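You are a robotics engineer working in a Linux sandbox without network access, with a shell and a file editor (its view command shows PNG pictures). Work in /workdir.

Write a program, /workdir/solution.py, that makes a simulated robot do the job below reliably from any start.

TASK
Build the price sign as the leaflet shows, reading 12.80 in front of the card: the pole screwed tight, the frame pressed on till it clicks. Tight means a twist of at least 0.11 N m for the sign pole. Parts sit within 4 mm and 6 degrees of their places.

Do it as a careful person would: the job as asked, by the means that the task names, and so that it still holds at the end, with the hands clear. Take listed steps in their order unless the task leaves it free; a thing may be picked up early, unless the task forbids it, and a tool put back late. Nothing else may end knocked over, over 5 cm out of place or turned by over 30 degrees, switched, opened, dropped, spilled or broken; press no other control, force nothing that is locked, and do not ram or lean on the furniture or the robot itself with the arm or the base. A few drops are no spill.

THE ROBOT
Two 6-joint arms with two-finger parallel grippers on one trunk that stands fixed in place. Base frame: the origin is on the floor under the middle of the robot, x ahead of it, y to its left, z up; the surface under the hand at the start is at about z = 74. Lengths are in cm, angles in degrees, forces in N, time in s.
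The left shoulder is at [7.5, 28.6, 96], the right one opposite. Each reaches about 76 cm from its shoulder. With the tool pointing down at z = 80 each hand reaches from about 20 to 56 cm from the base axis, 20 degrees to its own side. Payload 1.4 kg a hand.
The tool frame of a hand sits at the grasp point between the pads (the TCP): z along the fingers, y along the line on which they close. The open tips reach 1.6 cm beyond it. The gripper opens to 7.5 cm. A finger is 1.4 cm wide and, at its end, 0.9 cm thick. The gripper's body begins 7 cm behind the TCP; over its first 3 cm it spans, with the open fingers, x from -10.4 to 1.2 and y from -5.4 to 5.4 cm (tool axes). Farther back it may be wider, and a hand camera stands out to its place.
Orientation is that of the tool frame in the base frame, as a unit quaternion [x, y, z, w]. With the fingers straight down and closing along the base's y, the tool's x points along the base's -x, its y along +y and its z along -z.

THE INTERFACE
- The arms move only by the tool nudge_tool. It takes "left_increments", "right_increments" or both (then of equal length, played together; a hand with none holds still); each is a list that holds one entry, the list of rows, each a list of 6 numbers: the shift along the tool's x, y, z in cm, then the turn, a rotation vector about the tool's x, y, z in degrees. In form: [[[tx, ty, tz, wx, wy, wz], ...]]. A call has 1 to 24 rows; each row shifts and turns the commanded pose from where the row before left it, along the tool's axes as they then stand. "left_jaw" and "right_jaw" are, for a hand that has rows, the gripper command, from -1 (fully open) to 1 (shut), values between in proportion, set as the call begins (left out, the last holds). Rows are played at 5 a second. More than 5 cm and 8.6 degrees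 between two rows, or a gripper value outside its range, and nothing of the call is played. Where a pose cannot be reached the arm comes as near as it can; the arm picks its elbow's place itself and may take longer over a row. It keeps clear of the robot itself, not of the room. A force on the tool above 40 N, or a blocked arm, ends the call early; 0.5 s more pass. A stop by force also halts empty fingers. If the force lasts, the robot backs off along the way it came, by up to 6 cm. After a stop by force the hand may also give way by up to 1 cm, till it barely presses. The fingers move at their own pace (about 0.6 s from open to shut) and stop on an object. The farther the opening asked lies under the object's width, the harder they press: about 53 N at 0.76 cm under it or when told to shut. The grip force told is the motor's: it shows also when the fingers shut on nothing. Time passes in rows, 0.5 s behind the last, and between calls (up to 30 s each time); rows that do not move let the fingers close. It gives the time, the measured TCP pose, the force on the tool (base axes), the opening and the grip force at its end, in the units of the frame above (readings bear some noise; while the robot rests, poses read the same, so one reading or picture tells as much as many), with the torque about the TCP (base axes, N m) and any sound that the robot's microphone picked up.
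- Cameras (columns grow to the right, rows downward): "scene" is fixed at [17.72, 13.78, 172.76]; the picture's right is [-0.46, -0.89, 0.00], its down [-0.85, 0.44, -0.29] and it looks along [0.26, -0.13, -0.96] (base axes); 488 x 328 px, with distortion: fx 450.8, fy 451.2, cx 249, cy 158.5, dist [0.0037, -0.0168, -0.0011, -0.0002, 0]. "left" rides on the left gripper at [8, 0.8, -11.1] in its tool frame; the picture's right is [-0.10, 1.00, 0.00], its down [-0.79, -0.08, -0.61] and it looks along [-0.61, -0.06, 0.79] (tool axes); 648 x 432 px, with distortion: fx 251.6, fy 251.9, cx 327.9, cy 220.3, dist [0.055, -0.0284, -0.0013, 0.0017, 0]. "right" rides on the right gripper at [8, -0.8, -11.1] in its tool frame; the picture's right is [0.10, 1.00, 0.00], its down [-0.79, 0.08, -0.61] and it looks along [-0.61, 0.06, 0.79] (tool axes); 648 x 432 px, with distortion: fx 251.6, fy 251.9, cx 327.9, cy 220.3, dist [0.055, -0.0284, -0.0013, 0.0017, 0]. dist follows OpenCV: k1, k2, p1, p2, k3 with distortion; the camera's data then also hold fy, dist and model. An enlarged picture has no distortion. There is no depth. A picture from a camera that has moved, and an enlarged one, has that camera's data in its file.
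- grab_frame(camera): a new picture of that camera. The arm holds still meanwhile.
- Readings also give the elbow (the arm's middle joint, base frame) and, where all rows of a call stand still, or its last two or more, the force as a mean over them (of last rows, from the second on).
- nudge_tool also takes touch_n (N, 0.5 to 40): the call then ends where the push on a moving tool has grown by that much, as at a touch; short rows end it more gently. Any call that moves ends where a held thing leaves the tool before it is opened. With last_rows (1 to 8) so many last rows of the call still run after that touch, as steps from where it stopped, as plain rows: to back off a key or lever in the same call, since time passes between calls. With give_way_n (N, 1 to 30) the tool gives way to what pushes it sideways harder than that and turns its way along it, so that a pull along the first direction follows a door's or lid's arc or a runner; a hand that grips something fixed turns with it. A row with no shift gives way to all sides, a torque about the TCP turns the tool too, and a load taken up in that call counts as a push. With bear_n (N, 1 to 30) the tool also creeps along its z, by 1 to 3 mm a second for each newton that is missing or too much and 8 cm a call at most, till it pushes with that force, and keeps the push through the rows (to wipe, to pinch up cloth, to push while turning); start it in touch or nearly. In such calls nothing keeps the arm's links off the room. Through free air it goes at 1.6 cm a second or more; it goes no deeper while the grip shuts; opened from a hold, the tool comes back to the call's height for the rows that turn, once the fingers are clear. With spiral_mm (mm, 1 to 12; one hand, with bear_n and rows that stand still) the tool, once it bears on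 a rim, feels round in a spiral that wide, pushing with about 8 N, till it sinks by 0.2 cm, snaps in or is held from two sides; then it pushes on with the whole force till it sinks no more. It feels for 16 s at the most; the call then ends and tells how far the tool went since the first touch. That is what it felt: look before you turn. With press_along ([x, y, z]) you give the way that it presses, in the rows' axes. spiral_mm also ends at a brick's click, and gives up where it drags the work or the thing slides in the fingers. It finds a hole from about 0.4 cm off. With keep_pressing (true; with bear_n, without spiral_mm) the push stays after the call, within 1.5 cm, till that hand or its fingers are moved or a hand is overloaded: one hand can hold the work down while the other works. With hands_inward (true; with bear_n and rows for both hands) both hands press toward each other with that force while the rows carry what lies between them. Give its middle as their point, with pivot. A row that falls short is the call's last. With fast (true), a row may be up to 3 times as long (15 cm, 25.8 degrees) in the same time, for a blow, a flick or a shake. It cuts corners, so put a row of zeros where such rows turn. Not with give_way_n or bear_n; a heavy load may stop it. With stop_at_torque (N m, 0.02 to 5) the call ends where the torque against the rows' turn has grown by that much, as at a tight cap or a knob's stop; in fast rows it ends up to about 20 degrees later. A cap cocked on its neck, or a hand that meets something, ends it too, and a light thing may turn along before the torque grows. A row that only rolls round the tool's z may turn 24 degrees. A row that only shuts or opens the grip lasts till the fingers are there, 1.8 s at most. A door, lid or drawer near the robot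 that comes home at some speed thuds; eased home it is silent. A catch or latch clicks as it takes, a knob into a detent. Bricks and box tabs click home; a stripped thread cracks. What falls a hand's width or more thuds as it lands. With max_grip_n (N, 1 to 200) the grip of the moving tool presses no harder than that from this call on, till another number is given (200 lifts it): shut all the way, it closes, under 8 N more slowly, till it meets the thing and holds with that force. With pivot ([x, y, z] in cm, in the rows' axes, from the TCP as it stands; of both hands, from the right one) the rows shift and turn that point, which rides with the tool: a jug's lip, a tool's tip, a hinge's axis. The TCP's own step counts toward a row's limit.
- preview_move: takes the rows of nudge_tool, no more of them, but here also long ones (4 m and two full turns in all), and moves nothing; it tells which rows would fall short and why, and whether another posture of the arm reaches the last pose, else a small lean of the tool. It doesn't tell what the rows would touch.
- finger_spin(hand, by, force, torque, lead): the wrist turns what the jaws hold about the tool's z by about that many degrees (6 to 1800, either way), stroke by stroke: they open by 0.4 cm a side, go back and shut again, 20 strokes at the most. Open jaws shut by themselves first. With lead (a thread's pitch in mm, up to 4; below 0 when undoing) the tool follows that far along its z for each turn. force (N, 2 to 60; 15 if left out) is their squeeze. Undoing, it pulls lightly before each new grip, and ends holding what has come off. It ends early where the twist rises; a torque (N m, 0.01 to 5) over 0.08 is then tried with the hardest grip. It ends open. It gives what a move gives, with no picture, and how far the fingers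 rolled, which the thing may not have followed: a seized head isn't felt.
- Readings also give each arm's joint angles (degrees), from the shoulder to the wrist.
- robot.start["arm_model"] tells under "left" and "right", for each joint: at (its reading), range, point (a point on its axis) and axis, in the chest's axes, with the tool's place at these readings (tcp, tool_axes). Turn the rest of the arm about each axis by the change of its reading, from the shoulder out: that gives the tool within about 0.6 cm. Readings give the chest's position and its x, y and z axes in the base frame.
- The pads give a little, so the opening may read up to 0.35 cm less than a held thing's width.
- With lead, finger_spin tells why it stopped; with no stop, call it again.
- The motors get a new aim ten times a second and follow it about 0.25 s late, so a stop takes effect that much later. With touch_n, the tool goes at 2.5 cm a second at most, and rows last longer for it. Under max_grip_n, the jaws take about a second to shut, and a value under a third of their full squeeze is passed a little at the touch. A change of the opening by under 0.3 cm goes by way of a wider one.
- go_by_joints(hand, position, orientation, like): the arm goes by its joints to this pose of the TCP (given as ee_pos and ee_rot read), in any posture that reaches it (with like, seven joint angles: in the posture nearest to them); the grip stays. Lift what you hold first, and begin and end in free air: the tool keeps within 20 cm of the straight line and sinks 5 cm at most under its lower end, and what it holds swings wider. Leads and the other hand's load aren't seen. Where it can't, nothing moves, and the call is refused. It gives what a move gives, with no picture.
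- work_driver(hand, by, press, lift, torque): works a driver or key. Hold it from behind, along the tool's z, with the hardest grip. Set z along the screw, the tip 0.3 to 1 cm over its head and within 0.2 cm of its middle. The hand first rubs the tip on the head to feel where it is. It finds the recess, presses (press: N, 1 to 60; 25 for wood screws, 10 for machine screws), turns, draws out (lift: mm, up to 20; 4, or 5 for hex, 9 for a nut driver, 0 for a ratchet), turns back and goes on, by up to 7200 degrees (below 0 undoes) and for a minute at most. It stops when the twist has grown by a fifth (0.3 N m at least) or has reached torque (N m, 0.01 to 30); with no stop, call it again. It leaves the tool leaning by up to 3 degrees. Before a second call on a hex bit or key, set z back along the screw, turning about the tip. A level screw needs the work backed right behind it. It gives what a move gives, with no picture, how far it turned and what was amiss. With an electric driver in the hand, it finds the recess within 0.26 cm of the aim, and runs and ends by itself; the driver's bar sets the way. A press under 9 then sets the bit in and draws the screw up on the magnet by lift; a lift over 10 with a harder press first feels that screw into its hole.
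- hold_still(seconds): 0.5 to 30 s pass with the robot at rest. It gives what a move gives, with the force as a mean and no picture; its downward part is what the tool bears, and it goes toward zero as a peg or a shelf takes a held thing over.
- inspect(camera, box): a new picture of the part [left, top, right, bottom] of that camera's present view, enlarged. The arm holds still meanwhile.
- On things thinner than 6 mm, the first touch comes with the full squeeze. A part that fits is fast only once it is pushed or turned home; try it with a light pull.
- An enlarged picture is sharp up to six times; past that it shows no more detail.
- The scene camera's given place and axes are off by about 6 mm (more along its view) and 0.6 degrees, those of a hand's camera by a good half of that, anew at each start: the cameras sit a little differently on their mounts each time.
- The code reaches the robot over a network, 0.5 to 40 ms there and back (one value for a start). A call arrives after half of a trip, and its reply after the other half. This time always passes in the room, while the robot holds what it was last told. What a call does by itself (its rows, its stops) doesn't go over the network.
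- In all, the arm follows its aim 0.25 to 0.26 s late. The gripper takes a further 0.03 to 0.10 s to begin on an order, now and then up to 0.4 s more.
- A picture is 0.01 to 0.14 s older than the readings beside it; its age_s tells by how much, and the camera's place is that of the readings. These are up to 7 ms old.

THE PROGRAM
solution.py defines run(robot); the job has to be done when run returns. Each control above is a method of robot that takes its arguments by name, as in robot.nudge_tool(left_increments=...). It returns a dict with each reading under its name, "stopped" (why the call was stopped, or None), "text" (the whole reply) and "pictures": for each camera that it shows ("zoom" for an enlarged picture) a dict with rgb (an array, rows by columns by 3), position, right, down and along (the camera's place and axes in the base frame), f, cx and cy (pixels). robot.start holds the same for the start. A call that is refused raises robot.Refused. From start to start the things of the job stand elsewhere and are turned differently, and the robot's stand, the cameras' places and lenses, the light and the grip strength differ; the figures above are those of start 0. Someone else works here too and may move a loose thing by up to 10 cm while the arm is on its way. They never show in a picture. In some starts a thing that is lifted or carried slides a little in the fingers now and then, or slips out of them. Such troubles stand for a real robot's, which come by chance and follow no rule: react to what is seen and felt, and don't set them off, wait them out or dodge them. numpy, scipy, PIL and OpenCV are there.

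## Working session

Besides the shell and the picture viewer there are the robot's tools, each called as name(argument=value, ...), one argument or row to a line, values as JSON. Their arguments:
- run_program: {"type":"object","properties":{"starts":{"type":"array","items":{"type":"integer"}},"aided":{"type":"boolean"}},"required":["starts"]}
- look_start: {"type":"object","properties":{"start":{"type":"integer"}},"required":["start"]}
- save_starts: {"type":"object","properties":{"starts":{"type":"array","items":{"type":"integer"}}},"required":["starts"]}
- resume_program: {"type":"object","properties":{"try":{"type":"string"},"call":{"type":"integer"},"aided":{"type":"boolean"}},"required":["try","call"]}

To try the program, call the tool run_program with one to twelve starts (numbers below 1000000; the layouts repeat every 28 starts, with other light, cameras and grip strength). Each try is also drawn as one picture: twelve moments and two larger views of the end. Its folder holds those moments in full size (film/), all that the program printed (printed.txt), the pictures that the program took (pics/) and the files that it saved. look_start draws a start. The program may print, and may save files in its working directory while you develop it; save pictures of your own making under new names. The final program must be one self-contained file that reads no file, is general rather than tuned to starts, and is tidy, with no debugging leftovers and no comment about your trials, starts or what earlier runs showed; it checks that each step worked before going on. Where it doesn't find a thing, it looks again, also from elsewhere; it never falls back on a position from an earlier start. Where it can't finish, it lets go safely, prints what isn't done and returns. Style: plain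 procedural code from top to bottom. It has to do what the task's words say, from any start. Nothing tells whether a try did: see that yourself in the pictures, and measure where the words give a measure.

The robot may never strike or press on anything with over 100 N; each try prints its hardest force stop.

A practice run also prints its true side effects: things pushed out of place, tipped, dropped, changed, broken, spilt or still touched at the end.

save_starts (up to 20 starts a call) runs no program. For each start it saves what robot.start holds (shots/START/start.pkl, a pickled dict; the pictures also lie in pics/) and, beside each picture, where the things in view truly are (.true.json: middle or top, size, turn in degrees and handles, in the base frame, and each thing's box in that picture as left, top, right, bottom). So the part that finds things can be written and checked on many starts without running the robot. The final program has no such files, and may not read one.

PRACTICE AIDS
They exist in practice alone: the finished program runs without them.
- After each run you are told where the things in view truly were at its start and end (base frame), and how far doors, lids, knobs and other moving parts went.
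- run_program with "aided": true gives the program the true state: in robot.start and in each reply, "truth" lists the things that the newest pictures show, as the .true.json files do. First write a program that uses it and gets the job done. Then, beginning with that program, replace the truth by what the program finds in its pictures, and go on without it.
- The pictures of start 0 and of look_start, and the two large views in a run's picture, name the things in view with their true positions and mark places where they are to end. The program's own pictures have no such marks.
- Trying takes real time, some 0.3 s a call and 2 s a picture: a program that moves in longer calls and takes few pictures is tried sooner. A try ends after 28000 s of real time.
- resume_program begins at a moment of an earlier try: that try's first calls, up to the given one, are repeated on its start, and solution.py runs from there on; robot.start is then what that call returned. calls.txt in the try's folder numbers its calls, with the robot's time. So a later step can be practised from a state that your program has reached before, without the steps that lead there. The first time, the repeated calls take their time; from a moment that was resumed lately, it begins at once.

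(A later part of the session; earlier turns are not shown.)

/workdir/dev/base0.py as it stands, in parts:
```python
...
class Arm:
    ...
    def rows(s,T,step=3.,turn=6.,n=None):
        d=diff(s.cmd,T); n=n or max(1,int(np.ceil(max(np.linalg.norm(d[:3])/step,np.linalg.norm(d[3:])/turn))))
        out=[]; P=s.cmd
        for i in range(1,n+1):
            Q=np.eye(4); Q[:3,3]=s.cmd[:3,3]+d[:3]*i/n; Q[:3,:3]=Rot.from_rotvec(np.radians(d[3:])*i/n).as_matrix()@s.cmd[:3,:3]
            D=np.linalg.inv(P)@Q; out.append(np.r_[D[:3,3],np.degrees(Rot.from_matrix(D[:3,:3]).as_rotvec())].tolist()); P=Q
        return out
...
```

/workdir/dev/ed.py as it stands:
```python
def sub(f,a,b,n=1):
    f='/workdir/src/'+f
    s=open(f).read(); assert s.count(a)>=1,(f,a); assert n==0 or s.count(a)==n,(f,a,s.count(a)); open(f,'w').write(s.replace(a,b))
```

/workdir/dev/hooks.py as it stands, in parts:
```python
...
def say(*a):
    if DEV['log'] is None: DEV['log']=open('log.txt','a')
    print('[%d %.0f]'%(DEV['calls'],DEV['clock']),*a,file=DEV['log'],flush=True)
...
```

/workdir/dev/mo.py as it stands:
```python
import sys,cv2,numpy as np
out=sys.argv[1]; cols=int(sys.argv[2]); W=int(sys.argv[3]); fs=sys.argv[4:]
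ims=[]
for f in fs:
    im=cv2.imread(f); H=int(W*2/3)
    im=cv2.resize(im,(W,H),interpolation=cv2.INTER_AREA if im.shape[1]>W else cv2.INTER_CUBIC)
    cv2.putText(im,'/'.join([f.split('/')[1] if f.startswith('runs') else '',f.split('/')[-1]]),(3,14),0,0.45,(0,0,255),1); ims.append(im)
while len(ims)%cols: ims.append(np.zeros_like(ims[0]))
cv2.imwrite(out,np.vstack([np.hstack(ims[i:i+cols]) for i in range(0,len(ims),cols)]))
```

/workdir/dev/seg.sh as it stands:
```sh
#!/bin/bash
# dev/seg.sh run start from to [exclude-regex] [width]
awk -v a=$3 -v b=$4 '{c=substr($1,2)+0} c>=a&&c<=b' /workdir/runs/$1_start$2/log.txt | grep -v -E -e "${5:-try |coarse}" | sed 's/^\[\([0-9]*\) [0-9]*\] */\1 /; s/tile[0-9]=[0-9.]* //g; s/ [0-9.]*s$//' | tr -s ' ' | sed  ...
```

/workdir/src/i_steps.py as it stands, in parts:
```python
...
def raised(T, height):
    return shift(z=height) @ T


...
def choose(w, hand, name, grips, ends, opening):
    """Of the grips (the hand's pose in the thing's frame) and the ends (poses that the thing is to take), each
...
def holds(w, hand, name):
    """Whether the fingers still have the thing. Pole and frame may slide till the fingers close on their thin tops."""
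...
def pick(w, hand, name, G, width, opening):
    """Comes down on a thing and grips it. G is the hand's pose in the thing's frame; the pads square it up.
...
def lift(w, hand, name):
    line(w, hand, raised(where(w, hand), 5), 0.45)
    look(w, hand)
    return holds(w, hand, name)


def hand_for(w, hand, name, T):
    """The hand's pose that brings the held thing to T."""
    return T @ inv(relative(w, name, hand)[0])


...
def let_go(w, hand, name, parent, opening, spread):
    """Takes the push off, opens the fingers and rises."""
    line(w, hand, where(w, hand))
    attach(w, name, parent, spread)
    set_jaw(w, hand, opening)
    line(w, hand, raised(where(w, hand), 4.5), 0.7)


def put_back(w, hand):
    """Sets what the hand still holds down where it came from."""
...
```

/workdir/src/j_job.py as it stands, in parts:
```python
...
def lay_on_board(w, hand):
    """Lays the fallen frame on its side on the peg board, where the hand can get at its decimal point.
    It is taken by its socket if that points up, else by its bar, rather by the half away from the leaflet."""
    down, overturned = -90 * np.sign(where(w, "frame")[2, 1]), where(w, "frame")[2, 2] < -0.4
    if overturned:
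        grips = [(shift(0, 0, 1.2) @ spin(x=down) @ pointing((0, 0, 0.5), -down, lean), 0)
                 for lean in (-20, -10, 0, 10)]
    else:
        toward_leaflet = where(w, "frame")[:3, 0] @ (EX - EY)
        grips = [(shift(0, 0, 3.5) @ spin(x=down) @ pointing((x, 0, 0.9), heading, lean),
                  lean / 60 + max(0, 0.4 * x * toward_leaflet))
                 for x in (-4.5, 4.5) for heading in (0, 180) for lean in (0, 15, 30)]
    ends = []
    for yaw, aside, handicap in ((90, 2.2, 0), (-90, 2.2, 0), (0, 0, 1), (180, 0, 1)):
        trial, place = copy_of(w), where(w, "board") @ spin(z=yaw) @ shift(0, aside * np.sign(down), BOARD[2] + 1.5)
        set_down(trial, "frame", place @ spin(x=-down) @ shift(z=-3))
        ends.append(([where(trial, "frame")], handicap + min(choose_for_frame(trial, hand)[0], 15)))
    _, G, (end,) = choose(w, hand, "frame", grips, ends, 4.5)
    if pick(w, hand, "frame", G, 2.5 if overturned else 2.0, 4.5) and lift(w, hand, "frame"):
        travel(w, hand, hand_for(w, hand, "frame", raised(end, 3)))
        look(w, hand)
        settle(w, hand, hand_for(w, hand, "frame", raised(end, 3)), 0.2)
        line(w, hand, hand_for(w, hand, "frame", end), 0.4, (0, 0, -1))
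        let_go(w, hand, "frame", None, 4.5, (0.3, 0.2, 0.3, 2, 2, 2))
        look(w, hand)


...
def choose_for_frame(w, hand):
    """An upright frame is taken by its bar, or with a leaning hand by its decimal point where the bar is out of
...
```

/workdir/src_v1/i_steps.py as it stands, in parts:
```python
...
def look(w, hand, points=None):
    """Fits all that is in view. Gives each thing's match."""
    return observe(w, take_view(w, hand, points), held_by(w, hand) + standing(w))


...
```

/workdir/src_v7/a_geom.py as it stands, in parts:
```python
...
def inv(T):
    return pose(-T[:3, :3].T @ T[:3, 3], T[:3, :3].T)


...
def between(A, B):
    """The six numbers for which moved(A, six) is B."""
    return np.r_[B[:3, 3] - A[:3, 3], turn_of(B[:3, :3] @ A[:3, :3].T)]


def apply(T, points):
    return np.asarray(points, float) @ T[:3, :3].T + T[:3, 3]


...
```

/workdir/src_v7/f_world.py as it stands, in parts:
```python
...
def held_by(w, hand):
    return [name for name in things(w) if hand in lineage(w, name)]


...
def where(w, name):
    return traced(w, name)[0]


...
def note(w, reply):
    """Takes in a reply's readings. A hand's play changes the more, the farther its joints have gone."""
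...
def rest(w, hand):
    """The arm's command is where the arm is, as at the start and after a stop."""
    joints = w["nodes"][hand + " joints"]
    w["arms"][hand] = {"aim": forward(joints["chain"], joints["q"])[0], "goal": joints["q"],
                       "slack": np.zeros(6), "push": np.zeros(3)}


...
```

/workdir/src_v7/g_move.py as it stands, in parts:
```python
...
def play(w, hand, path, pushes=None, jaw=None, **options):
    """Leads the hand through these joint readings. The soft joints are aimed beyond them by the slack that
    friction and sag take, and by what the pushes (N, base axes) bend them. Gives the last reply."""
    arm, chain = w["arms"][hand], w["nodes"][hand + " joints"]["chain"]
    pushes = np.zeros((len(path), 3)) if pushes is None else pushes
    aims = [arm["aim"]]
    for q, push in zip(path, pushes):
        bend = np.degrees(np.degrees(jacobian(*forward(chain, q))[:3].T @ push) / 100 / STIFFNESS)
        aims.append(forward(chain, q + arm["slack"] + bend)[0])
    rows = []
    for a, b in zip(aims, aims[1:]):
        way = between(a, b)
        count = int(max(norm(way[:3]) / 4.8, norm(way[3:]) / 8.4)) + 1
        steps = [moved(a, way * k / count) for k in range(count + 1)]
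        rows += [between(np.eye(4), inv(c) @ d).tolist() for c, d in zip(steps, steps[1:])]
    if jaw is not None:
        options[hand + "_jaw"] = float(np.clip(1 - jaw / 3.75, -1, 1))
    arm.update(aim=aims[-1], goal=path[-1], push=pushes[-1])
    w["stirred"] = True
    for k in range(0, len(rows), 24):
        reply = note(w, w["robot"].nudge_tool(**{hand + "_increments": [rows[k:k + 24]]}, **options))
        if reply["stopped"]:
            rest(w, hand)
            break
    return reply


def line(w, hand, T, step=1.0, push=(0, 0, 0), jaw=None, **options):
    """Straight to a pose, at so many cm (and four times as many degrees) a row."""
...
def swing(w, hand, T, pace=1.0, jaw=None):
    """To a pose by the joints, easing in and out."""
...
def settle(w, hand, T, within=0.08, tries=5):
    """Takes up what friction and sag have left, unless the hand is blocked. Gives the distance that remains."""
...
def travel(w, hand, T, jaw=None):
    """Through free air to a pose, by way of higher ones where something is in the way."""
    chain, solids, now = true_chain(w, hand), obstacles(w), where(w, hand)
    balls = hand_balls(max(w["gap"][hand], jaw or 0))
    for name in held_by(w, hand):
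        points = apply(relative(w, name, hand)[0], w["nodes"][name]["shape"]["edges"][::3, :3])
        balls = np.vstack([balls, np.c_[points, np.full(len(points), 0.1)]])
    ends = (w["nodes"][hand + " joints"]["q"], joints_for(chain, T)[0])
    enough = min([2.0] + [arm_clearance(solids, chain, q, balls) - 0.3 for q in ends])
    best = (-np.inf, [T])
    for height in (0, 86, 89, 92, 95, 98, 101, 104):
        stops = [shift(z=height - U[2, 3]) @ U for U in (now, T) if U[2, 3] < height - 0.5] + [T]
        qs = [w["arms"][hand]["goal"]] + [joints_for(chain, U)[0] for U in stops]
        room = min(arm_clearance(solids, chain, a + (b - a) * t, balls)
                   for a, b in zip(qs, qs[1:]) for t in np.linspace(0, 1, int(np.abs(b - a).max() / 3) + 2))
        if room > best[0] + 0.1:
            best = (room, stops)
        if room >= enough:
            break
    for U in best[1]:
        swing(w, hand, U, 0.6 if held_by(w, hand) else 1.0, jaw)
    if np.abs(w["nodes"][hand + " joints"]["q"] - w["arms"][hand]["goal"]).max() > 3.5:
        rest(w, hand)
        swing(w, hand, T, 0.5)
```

run_program(
  starts=[41,69,97,125,109,137],
)

```text
start 41: the program ran to its end; ended at 855 s after 665 calls; force stops 0; side effects: none; picture: runs/045_start41/film.png
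truly, at the start (base frame, cm): number one tile middle [43.3, -15.0, 77.6], turned -98.0 degrees; number two tile middle [35.9, -16.6, 77.6], turned -98.0 degrees; number eight tile middle [38.0, -1.1, 77.6], turned -98.0 degrees; number zero tile middle [44.8, -4.7, 77.6], turned -98.0 degrees; rice wine card middle [54.2, -2.1, 80.5], turned -97.0 degrees; sign pole middle [40.2, 28.2, 80.4], turned -76.0 degrees; number frame middle [58.0, 34.2, 75.5], turned -83.0 degrees; number five tile middle [36.6, -11.4, 77.6], turned -98.0 degrees; number three tile middle [37.3, -6.3, 77.6], turned -98.0 degrees; number nine tile middle [44.1, -9.8, 77.6], turned -98.0 degrees; tile holder middle [40.5, -9.3, 75.0], turned -98.0 degrees; card holder middle [54.3, -2.1, 75.2], turned -97.0 degrees; display hook middle [34.4, -40.1, 78.7], turned -90.0 degrees; sign foot middle [43.1, 10.5, 75.6], turned -90.0 degrees; folded t-shirt middle [29.0, 72.0, 77.1], turned -89.0 degrees; folded t-shirt middle [30.0, 72.4, 75.0], turned -91.0 degrees
truly, at the end (base frame, cm): number one tile middle [40.6, 20.5, 91.1], turned -90.0 degrees; number two tile middle [40.6, 16.6, 91.1], turned -89.0 degrees; number eight tile middle [40.6, 11.4, 91.1], turned -90.0 degrees; number zero tile middle [40.7, 7.4, 91.1], turned -90.0 degrees; rice wine card middle [42.1, 14.0, 94.0], turned -89.0 degrees; sign pole middle [41.3, 14.0, 81.3], turned -2.0 degrees; number frame middle [41.3, 14.0, 88.1], turned -89.0 degrees; number five tile middle [36.5, -11.4, 77.6], turned -98.0 degrees; number three tile middle [37.2, -6.3, 77.6], turned -98.0 degrees; number nine tile middle [44.0, -9.9, 77.6], turned -98.0 degrees; tile holder middle [40.4, -9.4, 75.0], turned -98.0 degrees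; display hook middle [34.4, -40.1, 78.7], turned -90.0 degrees; peg board middle [45.1, 28.9, 75.2], turned -75.0 degrees; folded t-shirt middle [29.0, 72.0, 77.1], turned -89.0 degrees; display hook middle [34.4, -45.5, 78.7], turned -90.0 degrees; folded t-shirt middle [30.0, 72.4, 75.0], turned -91.0 degrees
The sign is built.

start 69: the program ran to its end; ended at 797 s after 592 calls; force stops 0; side effects: none; picture: runs/045_start69/film.png
truly, at the start (base frame, cm): number one tile middle [43.3, -15.0, 77.6], turned -98.0 degrees; number two tile middle [35.9, -16.6, 77.6], turned -98.0 degrees; number eight tile middle [38.0, -1.1, 77.6], turned -98.0 degrees; number zero tile middle [44.8, -4.7, 77.6], turned -98.0 degrees; rice wine card middle [54.2, -2.1, 80.5], turned -97.0 degrees; sign pole middle [40.2, 28.2, 80.4], turned -76.0 degrees; number frame middle [58.0, 34.2, 75.5], turned -83.0 degrees; display hook middle [34.4, -45.5, 78.7], turned -90.0 degrees; display hook middle [34.4, -40.1, 78.7], turned -90.0 degrees; display hook middle [34.4, -50.9, 78.7], turned -90.0 degrees; hook holder middle [36.4, -45.5, 76.8], turned -90.0 degrees; chalk box middle [32.6, -63.5, 79.3], turned -95.0 degrees; folded t-shirt middle [29.0, 72.0, 77.1], turned -89.0 degrees; paper clip box middle [33.6, -72.5, 78.4], turned -87.0 degrees; folded t-shirt middle [30.0, 72.4, 75.0], turned -91.0 degrees; counter rack middle [51.9, -65.5, 83.5], turned -90.0 degrees
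truly, at the end (base frame, cm): number one tile middle [40.7, 20.5, 91.1], turned -91.0 degrees; number two tile middle [40.7, 16.7, 91.1], turned -91.0 degrees; number eight tile middle [40.7, 11.4, 91.1], turned -91.0 degrees; number zero tile middle [40.7, 7.5, 91.1], turned -90.0 degrees; rice wine card middle [42.4, 14.0, 94.0], turned -90.0 degrees; sign pole middle [41.4, 14.0, 81.3], turned -3.0 degrees; number frame middle [41.4, 14.0, 88.1], turned -90.0 degrees; number five tile middle [36.5, -11.5, 77.6], turned -97.0 degrees; number three tile middle [37.2, -6.3, 77.6], turned -97.0 degrees; number nine tile middle [44.0, -9.8, 77.6], turned -97.0 degrees; tile holder middle [40.4, -9.3, 75.0], turned -97.0 degrees; display hook middle [34.4, -40.1, 78.7], turned -90.0 degrees; peg board middle [45.3, 28.6, 75.2], turned -74.0 degrees; folded t-shirt middle [29.0, 72.0, 77.1], turned -89.0 degrees; display hook middle [34.4, -45.5, 78.7], turned -90.0 degrees; folded t-shirt middle [30.0, 72.4, 75.0], turned -91.0 degrees
The sign is built.

start 97: the program ran to its end; ended at 860 s after 683 calls; force stops 0; side effects: none; picture: runs/045_start97/film.png
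truly, at the start (base frame, cm): number one tile middle [43.3, -15.0, 77.6], turned -98.0 degrees; number two tile middle [35.9, -16.6, 77.6], turned -98.0 degrees; number eight tile middle [38.0, -1.1, 77.6], turned -98.0 degrees; number zero tile middle [44.8, -4.7, 77.6], turned -98.0 degrees; rice wine card middle [54.2, -2.1, 80.5], turned -97.0 degrees; sign pole middle [40.2, 28.2, 80.4], turned -76.0 degrees; number frame middle [58.0, 34.2, 75.5], turned -84.0 degrees; number five tile middle [36.6, -11.4, 77.6], turned -98.0 degrees; number three tile middle [37.3, -6.3, 77.6], turned -98.0 degrees; number nine tile middle [44.0, -9.8, 77.6], turned -98.0 degrees; tile holder middle [40.5, -9.3, 75.0], turned -98.0 degrees; sign foot middle [43.1, 10.5, 75.6], turned -90.0 degrees; peg board middle [45.1, 29.4, 75.2], turned -76.0 degrees; card holder middle [54.3, -2.1, 75.2], turned -97.0 degrees; display hook middle [34.4, -40.1, 78.7], turned -90.0 degrees; display hook middle [34.4, -45.5, 78.7], turned -90.0 degrees
truly, at the end (base frame, cm): number one tile middle [40.7, 20.5, 91.1], turned -89.0 degrees; number two tile middle [40.8, 16.6, 91.1], turned -90.0 degrees; number eight tile middle [40.8, 11.3, 91.1], turned -89.0 degrees; number zero tile middle [40.9, 7.4, 91.1], turned -90.0 degrees; rice wine card middle [42.7, 14.0, 94.0], turned -89.0 degrees; sign pole middle [41.5, 14.0, 81.3], turned -3.0 degrees; number frame middle [41.5, 14.0, 88.1], turned -89.0 degrees; number five tile middle [36.6, -11.4, 77.6], turned -98.0 degrees; number three tile middle [37.3, -6.3, 77.6], turned -98.0 degrees; number nine tile middle [44.0, -9.8, 77.6], turned -98.0 degrees; tile holder middle [40.5, -9.3, 75.0], turned -98.0 degrees; display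 hook middle [34.4, -40.1, 78.7], turned -90.0 degrees; peg board middle [45.1, 29.4, 75.2], turned -76.0 degrees; folded t-shirt middle [29.0, 72.0, 77.1], turned -89.0 degrees; display hook middle [34.4, -45.5, 78.7], turned -90.0 degrees; folded t-shirt middle [30.0, 72.4, 75.0], turned -91.0 degrees
The sign is built.

start 125: the program ran to its end; ended at 919 s after 685 calls; force stops 0; side effects: none; picture: runs/045_start125/film.png
truly, at the start (base frame, cm): number one tile middle [43.3, -15.0, 77.6], turned -98.0 degrees; number two tile middle [35.9, -16.6, 77.6], turned -98.0 degrees; number eight tile middle [38.0, -1.1, 77.6], turned -98.0 degrees; number zero tile middle [44.8, -4.7, 77.6], turned -98.0 degrees; rice wine card middle [54.2, -2.1, 80.5], turned -97.0 degrees; sign pole middle [40.2, 28.2, 80.4], turned -76.0 degrees; number frame middle [58.0, 34.2, 75.5], turned -83.0 degrees; number five tile middle [36.6, -11.4, 77.6], turned -98.0 degrees; number three tile middle [37.3, -6.3, 77.6], turned -98.0 degrees; number nine tile middle [44.1, -9.8, 77.6], turned -98.0 degrees; tile holder middle [40.5, -9.3, 75.0], turned -98.0 degrees; folded t-shirt middle [29.0, 72.0, 77.1], turned -89.0 degrees; folded t-shirt middle [30.0, 72.4, 75.0], turned -91.0 degrees; sign foot middle [43.1, 10.5, 75.6], turned -90.0 degrees; card holder middle [54.3, -2.1, 75.2], turned -97.0 degrees; display hook middle [34.4, -40.1, 78.7], turned -90.0 degrees
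truly, at the end (base frame, cm): number one tile middle [40.5, 20.2, 91.1], turned -89.0 degrees; number two tile middle [40.5, 16.3, 91.1], turned -90.0 degrees; number eight tile middle [40.6, 11.1, 91.1], turned -90.0 degrees; number zero tile middle [40.7, 7.1, 91.1], turned -90.0 degrees; rice wine card middle [42.2, 13.7, 94.0], turned -90.0 degrees; sign pole middle [41.3, 13.7, 81.3], turned -3.0 degrees; number frame middle [41.3, 13.7, 88.1], turned -89.0 degrees; number five tile middle [36.7, -11.4, 77.6], turned -97.0 degrees; number three tile middle [37.4, -6.3, 77.6], turned -97.0 degrees; number nine tile middle [44.2, -9.8, 77.6], turned -97.0 degrees; tile holder middle [40.6, -9.4, 75.0], turned -97.0 degrees; display hook middle [34.4, -40.1, 78.7], turned -90.0 degrees; peg board middle [45.0, 29.4, 75.2], turned -76.0 degrees; display hook middle [34.4, -45.5, 78.7], turned -90.0 degrees; folded t-shirt middle [29.0, 72.0, 77.1], turned -89.0 degrees; folded t-shirt middle [30.0, 72.4, 75.0], turned -91.0 degrees
The sign is built.

start 109: the program ran to its end; ended at 767 s after 595 calls; force stops 0; side effects: none; picture: runs/045_start109/film.png
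truly, at the start (base frame, cm): number one tile middle [33.6, -25.7, 77.6], turned -86.0 degrees; number two tile middle [26.6, -28.9, 77.6], turned -86.0 degrees; number eight tile middle [25.4, -13.3, 77.6], turned -86.0 degrees; number zero tile middle [32.8, -15.4, 77.6], turned -86.0 degrees; rice wine card middle [48.3, -20.5, 80.5], turned -88.0 degrees; sign pole middle [29.8, 24.1, 80.4], turned -96.0 degrees; number frame middle [49.3, 21.7, 75.5], turned -101.0 degrees; number nine tile middle [33.2, -20.6, 77.6], turned -86.0 degrees; number five tile middle [26.2, -23.7, 77.6], turned -86.0 degrees; number three tile middle [25.8, -18.5, 77.6], turned -86.0 degrees; tile holder middle [29.6, -20.8, 75.0], turned -86.0 degrees; sign foot middle [38.1, 0.5, 75.6], turned -90.0 degrees; card holder middle [48.4, -20.5, 75.2], turned -88.0 degrees; peg board middle [34.8, 23.6, 75.2], turned -96.0 degrees; display hook middle [29.4, -50.1, 78.7], turned -90.0 degrees; display hook middle [29.4, -55.5, 78.7], turned -90.0 degrees
truly, at the end (base frame, cm): number one tile middle [37.4, 7.0, 91.1], turned -90.0 degrees; number two tile middle [37.4, 3.1, 91.1], turned -90.0 degrees; number eight tile middle [37.4, -2.1, 91.1], turned -91.0 degrees; number zero tile middle [37.4, -6.0, 91.1], turned -91.0 degrees; rice wine card middle [39.4, 0.5, 94.0], turned -90.0 degrees; sign pole middle [38.1, 0.5, 81.3], turned -91.0 degrees; number frame middle [38.1, 0.5, 88.1], turned -90.0 degrees; number five tile middle [26.2, -23.7, 77.6], turned -85.0 degrees; number nine tile middle [33.1, -20.6, 77.6], turned -85.0 degrees; number three tile middle [25.8, -18.5, 77.6], turned -85.0 degrees; peg board middle [34.7, 23.6, 75.2], turned -96.0 degrees; display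 hook middle [29.4, -50.1, 78.7], turned -90.0 degrees; tile holder middle [29.6, -20.8, 75.0], turned -85.0 degrees; display hook middle [29.4, -55.5, 78.7], turned -90.0 degrees; card holder middle [48.4, -20.5, 75.2], turned -88.0 degrees; hook holder middle [31.4, -55.5, 76.8], turned -90.0 degrees
The sign is built.

start 137: the program ran to its end; ended at 788 s after 606 calls; force stops 0; side effects: none; picture: runs/045_start137/film.png
truly, at the start (base frame, cm): number one tile middle [33.6, -25.7, 77.6], turned -86.0 degrees; number two tile middle [26.6, -28.9, 77.6], turned -86.0 degrees; number eight tile middle [25.4, -13.3, 77.6], turned -86.0 degrees; number zero tile middle [32.8, -15.4, 77.6], turned -86.0 degrees; rice wine card middle [48.3, -20.5, 80.5], turned -88.0 degrees; sign pole middle [29.8, 24.1, 80.4], turned -96.0 degrees; number frame middle [49.3, 21.7, 75.5], turned -101.0 degrees; number nine tile middle [33.2, -20.6, 77.6], turned -86.0 degrees; number five tile middle [26.2, -23.7, 77.6], turned -86.0 degrees; number three tile middle [25.8, -18.5, 77.6], turned -86.0 degrees; tile holder middle [29.6, -20.8, 75.0], turned -86.0 degrees; card holder middle [48.4, -20.5, 75.2], turned -88.0 degrees; sign foot middle [38.1, 0.5, 75.6], turned -90.0 degrees; peg board middle [34.8, 23.6, 75.2], turned -96.0 degrees; display hook middle [29.4, -50.1, 78.7], turned -90.0 degrees; display hook middle [29.4, -55.5, 78.7], turned -90.0 degrees
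truly, at the end (base frame, cm): number one tile middle [37.4, 7.0, 91.1], turned -90.0 degrees; number two tile middle [37.4, 3.2, 91.1], turned -91.0 degrees; number eight tile middle [37.4, -2.1, 91.1], turned -90.0 degrees; number zero tile middle [37.4, -6.0, 91.1], turned -91.0 degrees; rice wine card middle [39.2, 0.5, 94.0], turned -90.0 degrees; sign pole middle [38.1, 0.5, 81.3], turned -91.0 degrees; number frame middle [38.1, 0.5, 88.1], turned -90.0 degrees; number five tile middle [26.2, -23.7, 77.6], turned -86.0 degrees; number nine tile middle [33.2, -20.6, 77.6], turned -86.0 degrees; number three tile middle [25.8, -18.5, 77.6], turned -86.0 degrees; peg board middle [34.7, 23.6, 75.2], turned -96.0 degrees; tile holder middle [29.6, -20.8, 75.0], turned -86.0 degrees; display hook middle [29.4, -50.1, 78.7], turned -90.0 degrees; display hook middle [29.4, -55.5, 78.7], turned -90.0 degrees; card holder middle [48.4, -20.5, 75.2], turned -88.0 degrees; hook holder middle [31.4, -55.5, 76.8], turned -90.0 degrees
The sign is built.
```

```bash
cd /workdir && python3 dev/ev.py 045; for f in runs/045_*; do echo "$f"; grep -E "pick frame|down frame 0|gap frame|in place frame" $f/log.txt | sed -E 's/^\[([0-9]+) [0-9]+\]/\1/; s/ +/ /g; s/ frame//' | tr '\n' ';' | cut -c1-900; echo; done; python3 dev/final.py | grep -v "{'hand'}\|{'part'}"; cp solution.py final_b.py; diff final_a.py final_b.py
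```

```text
109 | tw 0.43; @193 screwpole x2; @226 pressframe:FAIL; @233 FIND AGAIN frame frame; @246 pressframe:FAIL
125 | spot -2 4; tw 0.31; @200 FIND AGAIN frame frame; @213 pressframe:FAIL; @238 nudge_tool {} | STOP stopped in row 16 (left hand): the held thing lef; @248 pressframe:FAIL; @256 FIND AGAIN frame frame; @269 pressframe:FAIL; @300 pressframe:FAIL; @518 s1 x2
137 | @103 grip pole 0.59 0.0 -0.0 -0.0 -0.0 0.1 0.0; tw 0.50; @189 screwpole x2; @224 pressframe:FAIL; @231 FIND AGAIN frame frame; @244 pressframe:FAIL; @521 grip tile 4 0.53 -0.0 0.0 -0.0 -0.2 0.5 -0.3
41 | spot -2 4; tw 0.36; @215 refit board 0.81 0.0 -0.4 0.0 -0.0 0.0 0.9; @215 pressframe:FAIL; @481 grip tile 4 0.58 -0.1 0.0 -0.0 -0.0 0.5 -0.1; @538 s3 x2; @598 s4:FAIL; @629 grip card 0.88 0.2 -0.0 0.5 0.1 0.3 0.1
69 | spot -2 4; tw 0.48; @229 refit board 0.84 0.2 -0.8 0.0 -0.0 0.0 2.5; @229 pressframe:FAIL
97 | spot -2 4; tw 0.35; @229 pressframe:FAIL; @485 s2:FAIL; @511 grip tile 0 0.74 0.1 0.0 0.5 0.3 1.6 -0.2; @677 s4 x2
runs/045_start109
193 pick [-4.5 -0.9 3.5] [ 0.5 0.87 -0. ];201 in place ['0.67 0.67', '0.77 0.77'];204 down 0 [-0.04 -0.01 0. -0.07 -0.13 -0.01];208 gap 2.05;226 pick [-0. -1.78 6.01] [ 0. 0.91 -0.42];233 in place ['0.29 0.29', '0.31 0.31'];246 pick [-0. -1.78 6.01] [ 0. 0.91 -0.42];250 in place ['0.66 0.66', '0.72 0.72'];252 down 0 [ 0.02 0.04 0.23 -0.09 -0.12 -0.29];257 gap 1.18;298 in place ['0.90 0.90', '0.89 0.89', '0.85 0.86'];298 pick [0. 0. 3.9] [ 0. 0. -1.];306 in place ['0.82 0.85', '0.84 0.86'];308 down 0 [-0.02 0.08 -0.55 0.48 0.87 0.13];313 gap 2.91;323 in place ['0.83 0.87', '0.85 0.86', '0.85 0.86'];352 in place ['0.89 0.89', '0.84 0.85', '0.88 0.88', '0.86 0.86'];406 in place ['0.87 0.83', '0.82 0.82', '0.85 0.87', '0.85 0.75'];461 in place ['0.90 0.87', '0.81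 0.81', '0.88 0.83', '0.88 0.79'];511 in place ['0.90 0.94', '0.76 0.81', '0.86 0.79', '0.83 0.73'];564 in place ['0.77 0.75', '0.7

runs/045_start125
190 pick [-4.5 -0.9 3.5] [ 0. 1. -0.];200 in place ['0.48 0.48', '0.61 0.61'];213 pick [-4.5 -0.9 3.5] [ 0. 1. -0.];221 in place ['0.56 0.56', '0.59 0.59'];223 down 0 [ 0.25 0.05 0.9 -0.04 -1.06 0.06];234 gap 2.05;248 pick [-0. -1.71 6.14] [ 0. 0.85 -0.53];256 in place ['0.07 0.07', '0.05 0.05'];269 pick [-4.5 -0.9 3.5] [ 0.5 0.87 -0. ];277 in place ['0.72 0.72', '0.70 0.70'];279 down 0 [ 0.05 0.02 0.46 0.03 -0.76 -0.15];284 gap 2.01;300 pick [-0. -1.71 6.14] [ 0. 0.85 -0.53];308 in place ['0.64 0.64', '0.64 0.64'];310 down 0 [ 0.03 -0.05 -0.04 -0.06 0.12 -0.01];314 gap 1.19;351 in place ['0.88 0.88', '0.88 0.88', '0.77 0.80'];351 pick [0. 0. 3.9] [ 0. 0. -1.];359 in place ['0.76 0.87', '0.80 0.89'];361 down 0 [ 0.02 0.08 0.26 -0.14 -0.26 -0.02];367 gap 2.94;377 in place ['0.76 0.87', '0.80 0.88', '0.76 0.81'];409 in place ['0.90 0.90', '0.75 0.81', '0.92 0.92', '0.87 0.87'];464 in place

runs/045_start137
189 pick [-4.5 -0.9 3.5] [ 0.5 0.87 -0. ];198 in place ['0.64 0.64', '0.75 0.75'];201 down 0 [-0.01 0.03 -0.09 -0.32 0.23 0.06];205 gap 2.05;224 pick [-0. -1.78 6.01] [ 0. 0.91 -0.42];231 in place ['0.27 0.27', '0.27 0.27'];244 pick [-0. -1.78 6.01] [ 0. 0.91 -0.42];248 in place ['0.61 0.61', '0.69 0.69'];250 down 0 [ 0.05 0.01 0.23 -0.1 -0.01 0.33];255 gap 1.16;294 in place ['0.83 0.83', '0.81 0.81', '0.77 0.79'];294 pick [0. 0. 3.9] [ 0. 0. -1.];304 in place ['0.76 0.80', '0.82 0.82'];306 down 0 [-0.03 0.26 0.01 -0.13 0.26 0.22];314 gap 2.95;324 in place ['0.77 0.81', '0.82 0.82', '0.76 0.78'];354 in place ['0.84 0.84', '0.72 0.77', '0.89 0.89', '0.81 0.81'];407 in place ['0.81 0.77', '0.72 0.74', '0.80 0.76', '0.79 0.65'];464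 in place ['0.84 0.94', '0.71 0.74', '0.86 0.84', '0.79 0.72'];521 in place ['0.83 0.86', '0.71 0.74', '0.80 0.67', '0.80 0.69'];578 in place ['0.71 0.61', '0.71 

runs/045_start41
182 pick [-4.5 -0.9 3.5] [ 0. 1. -0.];194 in place ['0.52 0.52', '0.70 0.70'];196 down 0 [-0.25 0. 0.04 -0.17 0.16 0.31];201 gap 2.04;215 pick [-0. -1.71 6.14] [ 0. 0.85 -0.53];224 in place ['0.57 0.57', '0.68 0.68'];226 down 0 [ 0.11 0.14 0.5 0.11 -0.74 0.34];231 gap 1.21;265 in place ['0.89 0.45', '0.89 0.89', '0.79 0.77'];265 pick [0. 0. 3.9] [ 0. 0. -1.];273 in place ['0.84 0.86', '0.85 0.88'];275 down 0 [ 0.19 -0.1 0.52 -0.57 -0.34 -0.18];283 gap 2.96;293 in place ['0.84 0.87', '0.85 0.87', '0.79 0.77'];321 in place ['0.87 0.87', '0.77 0.83', '0.92 0.92', '0.87 0.87'];372 in place ['0.83 0.88', '0.76 0.80', '0.86 0.86', '0.85 0.78'];429 in place ['0.90 0.90', '0.74 0.81', '0.90 0.91', '0.86 0.83'];481 in place ['0.91 0.84', '0.76 0.81', '0.88 0.83', '0.81 0.80'];570 in place ['0.78 0.65', '0.75 0.82', '0.89 0.76', '0.76 0.81'];629 in place ['0.86 0.77', '0.73 0.83', '0.81 0.76', '0.

runs/045_start69
189 pick [-4.5 -0.9 3.5] [ 0. 1. -0.];201 in place ['0.64 0.64', '0.73 0.73'];204 down 0 [ 0.31 0.04 0.84 0.03 -0.78 -0.04];215 gap 2.02;229 pick [-0. -1.71 6.14] [ 0. 0.85 -0.53];239 in place ['0.63 0.63', '0.69 0.69'];242 down 0 [-0.1 0.03 0.02 0.34 -0.19 0.17];248 gap 1.2;292 in place ['0.90 0.90', '0.90 0.90', '0.79 0.75'];292 pick [0. 0. 3.9] [ 0. 0. -1.];300 in place ['0.80 0.86', '0.82 0.87'];302 down 0 [ 0.11 -0.06 0.34 -0.28 -0.45 -0.03];308 gap 2.91;318 in place ['0.79 0.86', '0.83 0.87', '0.77 0.75'];347 in place ['0.91 0.91', '0.80 0.79', '0.91 0.91', '0.88 0.88'];397 in place ['0.82 0.76', '0.78 0.78', '0.87 0.77', '0.87 0.75'];451 in place ['0.89 0.89', '0.78 0.79', '0.88 0.80',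 '0.88 0.75'];498 in place ['0.84 0.78', '0.76 0.79', '0.90 0.84', '0.81 0.73'];553 in place ['0.70 0.67', '0.76 0.80', '0.81 0.73', '0.76 0.76'];

runs/045_start97
194 pick [-4.5 -0.9 3.5] [ 0. 1. -0.];203 in place ['0.64 0.64', '0.73 0.73'];205 down 0 [ 0.25 -0.01 1.04 0.08 -0.97 -0.12];215 gap 2.02;229 pick [-0. -1.71 6.14] [ 0. 0.85 -0.53];239 in place ['0.59 0.59', '0.63 0.63'];242 down 0 [-0.07 0.09 -0.05 -0.21 0.14 0.16];251 gap 1.18;290 in place ['0.90 0.90', '0.90 0.90', '0.80 0.79'];290 pick [0. 0. 3.9] [ 0. 0. -1.];301 in place ['0.79 0.85', '0.82 0.86'];303 down 0 [ 0. 0. 0.29 -0.29 0.11 0.11];310 gap 2.93;320 in place ['0.80 0.85', '0.83 0.86', '0.78 0.79'];346 in place ['0.92 0.92', '0.76 0.80', '0.92 0.92', '0.88 0.88'];400 in place ['0.84 0.85', '0.76 0.76', '0.86 0.82', '0.85 0.72'];459 in place ['0.88 0.83', '0.72 0.78', '0.88 0.77', '0.88 0.79'];511 in place ['0.86 0.83', '0.72 0.79', '0.86 0.76', '0.87 0.78'];566 in place ['0.85 0.90', '0.75 0.79', '0.90 0.80', '0.85 0.76'];623 in place ['0.70 0.69', '0.74 0.80', '0.69 0.74', '0.

unused globals []
1768 lines 79654 bytes
1265c1265,1267
<         return norm(between(over(0), where(w, hand))[:3]) < 1 and settle(w, hand, over(0), 0.12, 3) < 0.5
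---
>         if norm(between(over(0), where(w, hand))[:3]) > 1:
>             return False
>         return settle(w, hand, over(0), 0.12, 3) < 0.5 or settle(w, hand, over(0), 0.3, 3) < 0.5
1569c1571
<     It is taken by its bar, or by its socket if that points up."""
---
>     It is taken by its socket if that points up, else by its bar, rather by the half away from the leaflet."""
1575c1577,1579
<         grips = [(shift(0, 0, 3.5) @ spin(x=down) @ pointing((x, 0, 0.9), heading, lean), lean / 60)
---
>         toward_leaflet = where(w, "frame")[:3, 0] @ (EX - EY)
>         grips = [(shift(0, 0, 3.5) @ spin(x=down) @ pointing((x, 0, 0.9), heading, lean),
>                   lean / 60 + max(0, 0.4 * x * toward_leaflet))
1758c1762
<     while steps and any(attempt(w, *steps[0][1:]) for _ in range(7)):
---
>     while steps and any(attempt(w, *steps[0][1:]) for _ in range(10)):
```

```bash
cd /workdir && dev/seg.sh 045 109 205 250 'coarse|try ' 130; echo; dev/seg.sh 045 97 455 490 'coarse|try ' 110 | grep -v obs; echo; dev/seg.sh 045 41 565 600 'coarse|try ' 110 | grep -v obs
```

```text
206 obs 44 l f252 foot=.93 frame=.79 board=.86 pole=.46 rack=.84 easel=.94
208 gap frame 2.05
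211 obs 45 l f252 frame=.82 board=.90 rack=.78
213 nudge_tool {} | left hand out of reach, approached as far as the arm can: row 1 (row 1: the arm would meet the robot's body; s
215 obs 46 l f252 foot=.90 frame=.82 board=.85 pole=.71 easel=.86 card=.85
216 nudge_tool {} | left hand out of reach, approached as far as the arm can: row 1 (row 1: the arm would meet the robot's body; s
217 nudge_tool {} | left hand out of reach, approached as far as the arm can: row 1 (row 1: the arm would meet the robot's body; s
221 nudge_tool {} | left hand out of reach, approached as far as the arm can: row 1 (row 1: the arm would meet the robot's body; s
226 obs 47 l f252 foot=.89 frame=.34 board=.72 pole=.74 rack=.94 easel=.88 card=.75
226 REFIT frame .34 .34 [. . . . . .]
226 STEP press_frame False
226 pick frame [-. -1.78 6.01] [. .91 -.42]
230 obs 48 l f252 frame=.29 board=.71
230 REFIT frame .29 .29 [. . . . . .]
233 obs 49 l f586 frame=.31 board=.77
233 REFIT frame .31 .22 [. . . . . .]
233 in place frame ['0.29 .29', '0.31 .31']
233 FIND AGAIN frame frame
236 obs 50 l f252 foot=.87 board=.75 pole=.74 rack=.91 easel=.88 card=.75
239 obs 51 l f252 foot=.89 frame=.62 board=.71 pole=.74 rack=.92 easel=.87 card=.75
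242 obs 52 l f252 foot=.90 frame=.63 board=.72 pole=.73 rack=.95 easel=.86 card=.74
246 obs 53 l f252 foot=.85 frame=.77 board=.75 pole=.46
246 STEP press_frame False
246 pick frame [-. -1.78 6.01] [. .91 -.42]
249 obs 54 l f252 frame=.66 board=.72
250 obs 55 l f586 frame=.72 board=.77
250 in place frame ['0.66 .66', '0.72 .72']

459 GRIP tile 0 .75 [.07 .01 .01 .14 .06 -.04]
459 in place frame ['0.88 .83', '0.72 .78', '0.88 .77', '0.88 .79']
472 above tile 0 [.02 -.04 .35]
473 touch [.03 -. -.47]
476 seen [-.01 -.03 -.48]
479 in frame tile 0 [2.74 -.79 2.99]
485 in frame tile 0 [2.61 -.66 3.54]
485 STEP fit_sheet 2 False
485 pick tile 0 [. . 5.2] [-.6 . -.8]

570 GRIP card .88 [.02 -.01 -.03 .2 -.16 .04]
570 in place frame ['0.78 .65', '0.75 .82', '0.89 .76', '0.76 .81']
584 above card [.05 -.03 .36]
585 touch [. .04 -.16]
589 seen [.11 .05 -.48]
592 in frame card [.15 .82 3.09]
598 in frame card [.03 .88 3.76]
598 STEP fit_sheet 4 False
598 pick card [6. . 11.] [-.64 . -.77]
```

```bash
cd /workdir && d=runs/045_start109; grep -h "out of reach" $d/log.txt | cut -c1-330 | head -4; grep -c "out of reach" runs/045_*/log.txt runs/044_*/log.txt; python3 dev/mo.py /tmp/m.png 2 640 $d/o046.jpg $d/o047.jpg $d/o053.jpg $d/o055.jpg; python3 - <<'EOF'
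import pickle,numpy as np
np.set_printoptions(precision=2,suppress=True,linewidth=200)
import final_b as S
for k in (46,47,53,55):
    v=pickle.load(open(f'/workdir/runs/045_start109/v{k:03d}.pkl','rb'))
    P={n:v['cam']@T for n,T in v['poses'].items()}
    B=S.inv(P['board'])@P['frame']
    print(k,'hand',P['left'][:3,3],P['left'][:3,2],P['left'][:3,0],'frame bar in board',S.apply(B,[0,0,3.5]),B[:3,0],B[:3,2],'board',P['board'][:3,3])
EOF
```

```text
[213 324]   nudge_tool {} |  left hand out of reach, approached as far as the arm can: row 1 (row 1: the arm would meet the robot's body; short by 0.6 cm and 3.0 degrees) ['left hand out of reach, approached as far as the arm can']
[216 327]   nudge_tool {} |  left hand out of reach, approached as far as the arm can: row 1 (row 1: the arm would meet the robot's body; short by 0.4 cm and 3.0 degrees) ['left hand out of reach, approached as far as the arm can']
[217 327]   nudge_tool {} |  left hand out of reach, approached as far as the arm can: row 1 (row 1: the arm would meet the robot's body; short by 0.3 cm and 1.0 degrees) ['left hand out of reach, approached as far as the arm can']
[221 330]   nudge_tool {} |  left hand out of reach, approached as far as the arm can: row 1 (row 1: the arm would meet the robot's body; short by 0.4 cm and 0.0 degrees) ['left hand out of reach, approached as far as the arm can']
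runs/045_start109/log.txt:4
runs/045_start125/log.txt:0
runs/045_start137/log.txt:3
runs/045_start41/log.txt:0
runs/045_start69/log.txt:0
runs/045_start97/log.txt:0
runs/044_start125/log.txt:0
runs/044_start130/log.txt:0
runs/044_start131/log.txt:0
runs/044_start133/log.txt:0
runs/044_start143/log.txt:0
runs/044_start146/log.txt:0
46 hand [29.99 25.64 80.04] [ 0.46 -0.08 -0.88] [-0.87  0.14 -0.47] frame bar in board [-2.31 -0.17  5.12] [ 0.05  1.   -0.04] [-1.    0.05  0.  ] board [34.33 22.63 73.96]
47 hand [31.82 25.58 89.92] [ 0.48 -0.07 -0.88] [-0.86  0.19 -0.48] frame bar in board [-2.47  0.29  7.98] [ 0.06  1.   -0.03] [-1.    0.06  0.02] board [34.34 22.64 73.96]
53 hand [32.02 23.12 92.77] [ 0.14  0.08 -0.99] [-0.83 -0.53 -0.16] frame bar in board [-2.21  0.25  2.75] [0.11 0.99 0.  ] [-0.99  0.11  0.08] board [34.37 22.59 73.96]
55 hand [35.37 27.04 83.28] [-0.07 -0.34 -0.94] [-0.21 -0.91  0.35] frame bar in board [-2.2   0.31  2.73] [0.11 0.99 0.  ] [-0.99  0.11  0.08] board [34.37 22.61 73.96]
```

View /tmp/m.png

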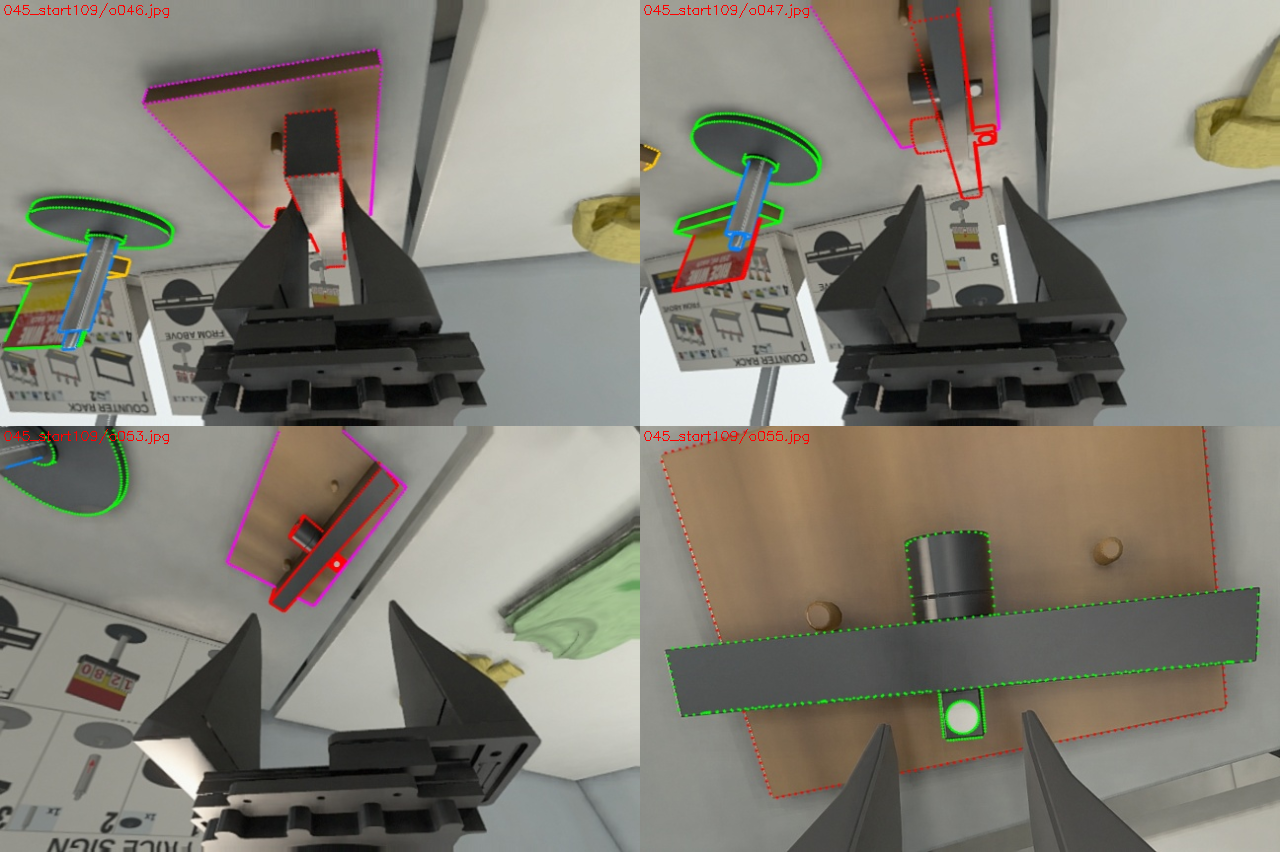

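```bash
cd /workdir && grep -H "out of reach" runs/03[3-9]_*/log.txt runs/04*/log.txt | sed -E 's/runs\///; s/\/log.txt:\[([0-9]+) [0-9]+\] +nudge_tool/ \1/; s/out of reach, approached as far as the arm can: //; s/\[.(left|right) hand.*//; s/the arm would meet the robot.s body/BODY/g; s/ +/ /g' | cut -c1-150 | awk '{n[$1]++; if(n[$1]<=2) print}' | head -60; ls -d runs/03[3-9]_* runs/040_* | wc -l
```

```text
039_start105 225 {} | left hand row 8 (row 8: BODY; short by 0.4 cm and 0.0 degrees) 
039_start105 226 {} | left hand row 1 (row 1: BODY; short by 0.7 cm and 1.0 degrees) 
045_start109 213 {} | left hand row 1 (row 1: BODY; short by 0.6 cm and 3.0 degrees) 
045_start109 216 {} | left hand row 1 (row 1: BODY; short by 0.4 cm and 3.0 degrees) 
045_start137 210 {} | left hand row 1 (row 1: BODY; short by 0.5 cm and 3.0 degrees) 
045_start137 214 {} | left hand row 1 (row 1: BODY; short by 0.4 cm and 4.0 degrees) 
90
```

```bash
cd /workdir && python3 - <<'EOF'
import sys; sys.path.insert(0,'dev')
from ed import sub
sub('g_move.py','''    w["stirred"] = True
    for k in range(0, len(rows), 24):
        reply = note(w, w["robot"].nudge_tool(**{hand + "_increments": [rows[k:k + 24]]}, **options))
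        if reply["stopped"]:
            rest(w, hand)
            break
    return reply
''','''    w["stirred"], short = True, False
    for k in range(0, len(rows), 24):
        reply = note(w, w["robot"].nudge_tool(**{hand + "_increments": [rows[k:k + 24]]}, **options))
        short = short or hand + " hand out of reach" in reply["text"]
        if reply["stopped"]:
            break
    if short or reply["stopped"]:
        rest(w, hand)
    return reply
''')
sub('g_move.py','''        swing(w, hand, U, 0.6 if held_by(w, hand) else 1.0, jaw)
    if np.abs(w["nodes"][hand + " joints"]["q"] - w["arms"][hand]["goal"]).max() > 3.5:''','''        reply = swing(w, hand, U, 0.6 if held_by(w, hand) else 1.0, jaw)
    if not reply["stopped"] and np.abs(w["nodes"][hand + " joints"]["q"] - ends[1]).max() > 3.5:''')
sub('f_world.py','''as at the start and after a stop."""''','''as at the start, after a stop and after rows that fell short."""''')
sub('j_job.py','''        ends.append(([where(trial, "frame")], handicap + min(choose_for_frame(trial, hand)[0], 15)))
    _, G, (end,) = choose(w, hand, "frame", grips, ends, 4.5)
    if pick(w, hand, "frame", G, 2.5 if overturned else 2.0, 4.5) and lift(w, hand, "frame"):
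        travel(w, hand, hand_for(w, hand, "frame", raised(end, 3)))
        look(w, hand)
        settle(w, hand, hand_for(w, hand, "frame", raised(end, 3)), 0.2)
        line(w, hand, hand_for(w, hand, "frame", end), 0.4, (0, 0, -1))
        let_go(w, hand, "frame", None, 4.5, (0.3, 0.2, 0.3, 2, 2, 2))
        look(w, hand)
''','''        way_up = [raised(where(trial, "frame"), height) for height in (0, 3, 6)]
        ends.append((way_up, handicap + min(choose_for_frame(trial, hand)[0], 15)))
    _, G, (end, above, _) = choose(w, hand, "frame", grips, ends, 4.5)
    if not (pick(w, hand, "frame", G, 2.5 if overturned else 2.0, 4.5) and lift(w, hand, "frame")):
        return
    travel(w, hand, hand_for(w, hand, "frame", above))
    look(w, hand)
    if holds(w, hand, "frame") and settle(w, hand, hand_for(w, hand, "frame", above), 0.2) < 1:
        line(w, hand, hand_for(w, hand, "frame", end), 0.4, (0, 0, -1))
    say('LAID', between(end, where(w, "frame")), end[:3, 0], end[:3, 2])
    if holds(w, hand, "frame") and between(end, where(w, "frame"))[2] < 1.5:
        let_go(w, hand, "frame", None, 4.5, (0.3, 0.2, 0.3, 2, 2, 2))
        look(w, hand)
    else:
        w["failed"].append(G)
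        put_back(w, hand)
''')
EOF
dev/build.sh dev/hooks.py dev/run.py; sed -n '/^def put_back/,$p' src/i_steps.py | head -20
```

```text
1880 solution.py
def put_back(w, hand):
    """Sets what the hand still holds down where it came from."""
    for name in [name for name in held_by(w, hand) if holds(w, hand, name)]:
        parent, T = w["homes"][name]

        def over(height):
            return hand_for(w, hand, name, raised(where(w, parent) @ T, height))

        line(w, hand, raised(where(w, hand), 3), 0.4)
        travel(w, hand, over(3.5))
        look(w, hand)
        settle(w, hand, over(2))
        line(w, hand, over(0), 0.3, (0, 0, -1))
        let_go(w, hand, name, parent, w["gap"][hand] + 2, (0.1, 0.1, 0.3, 2, 2, 2))
```

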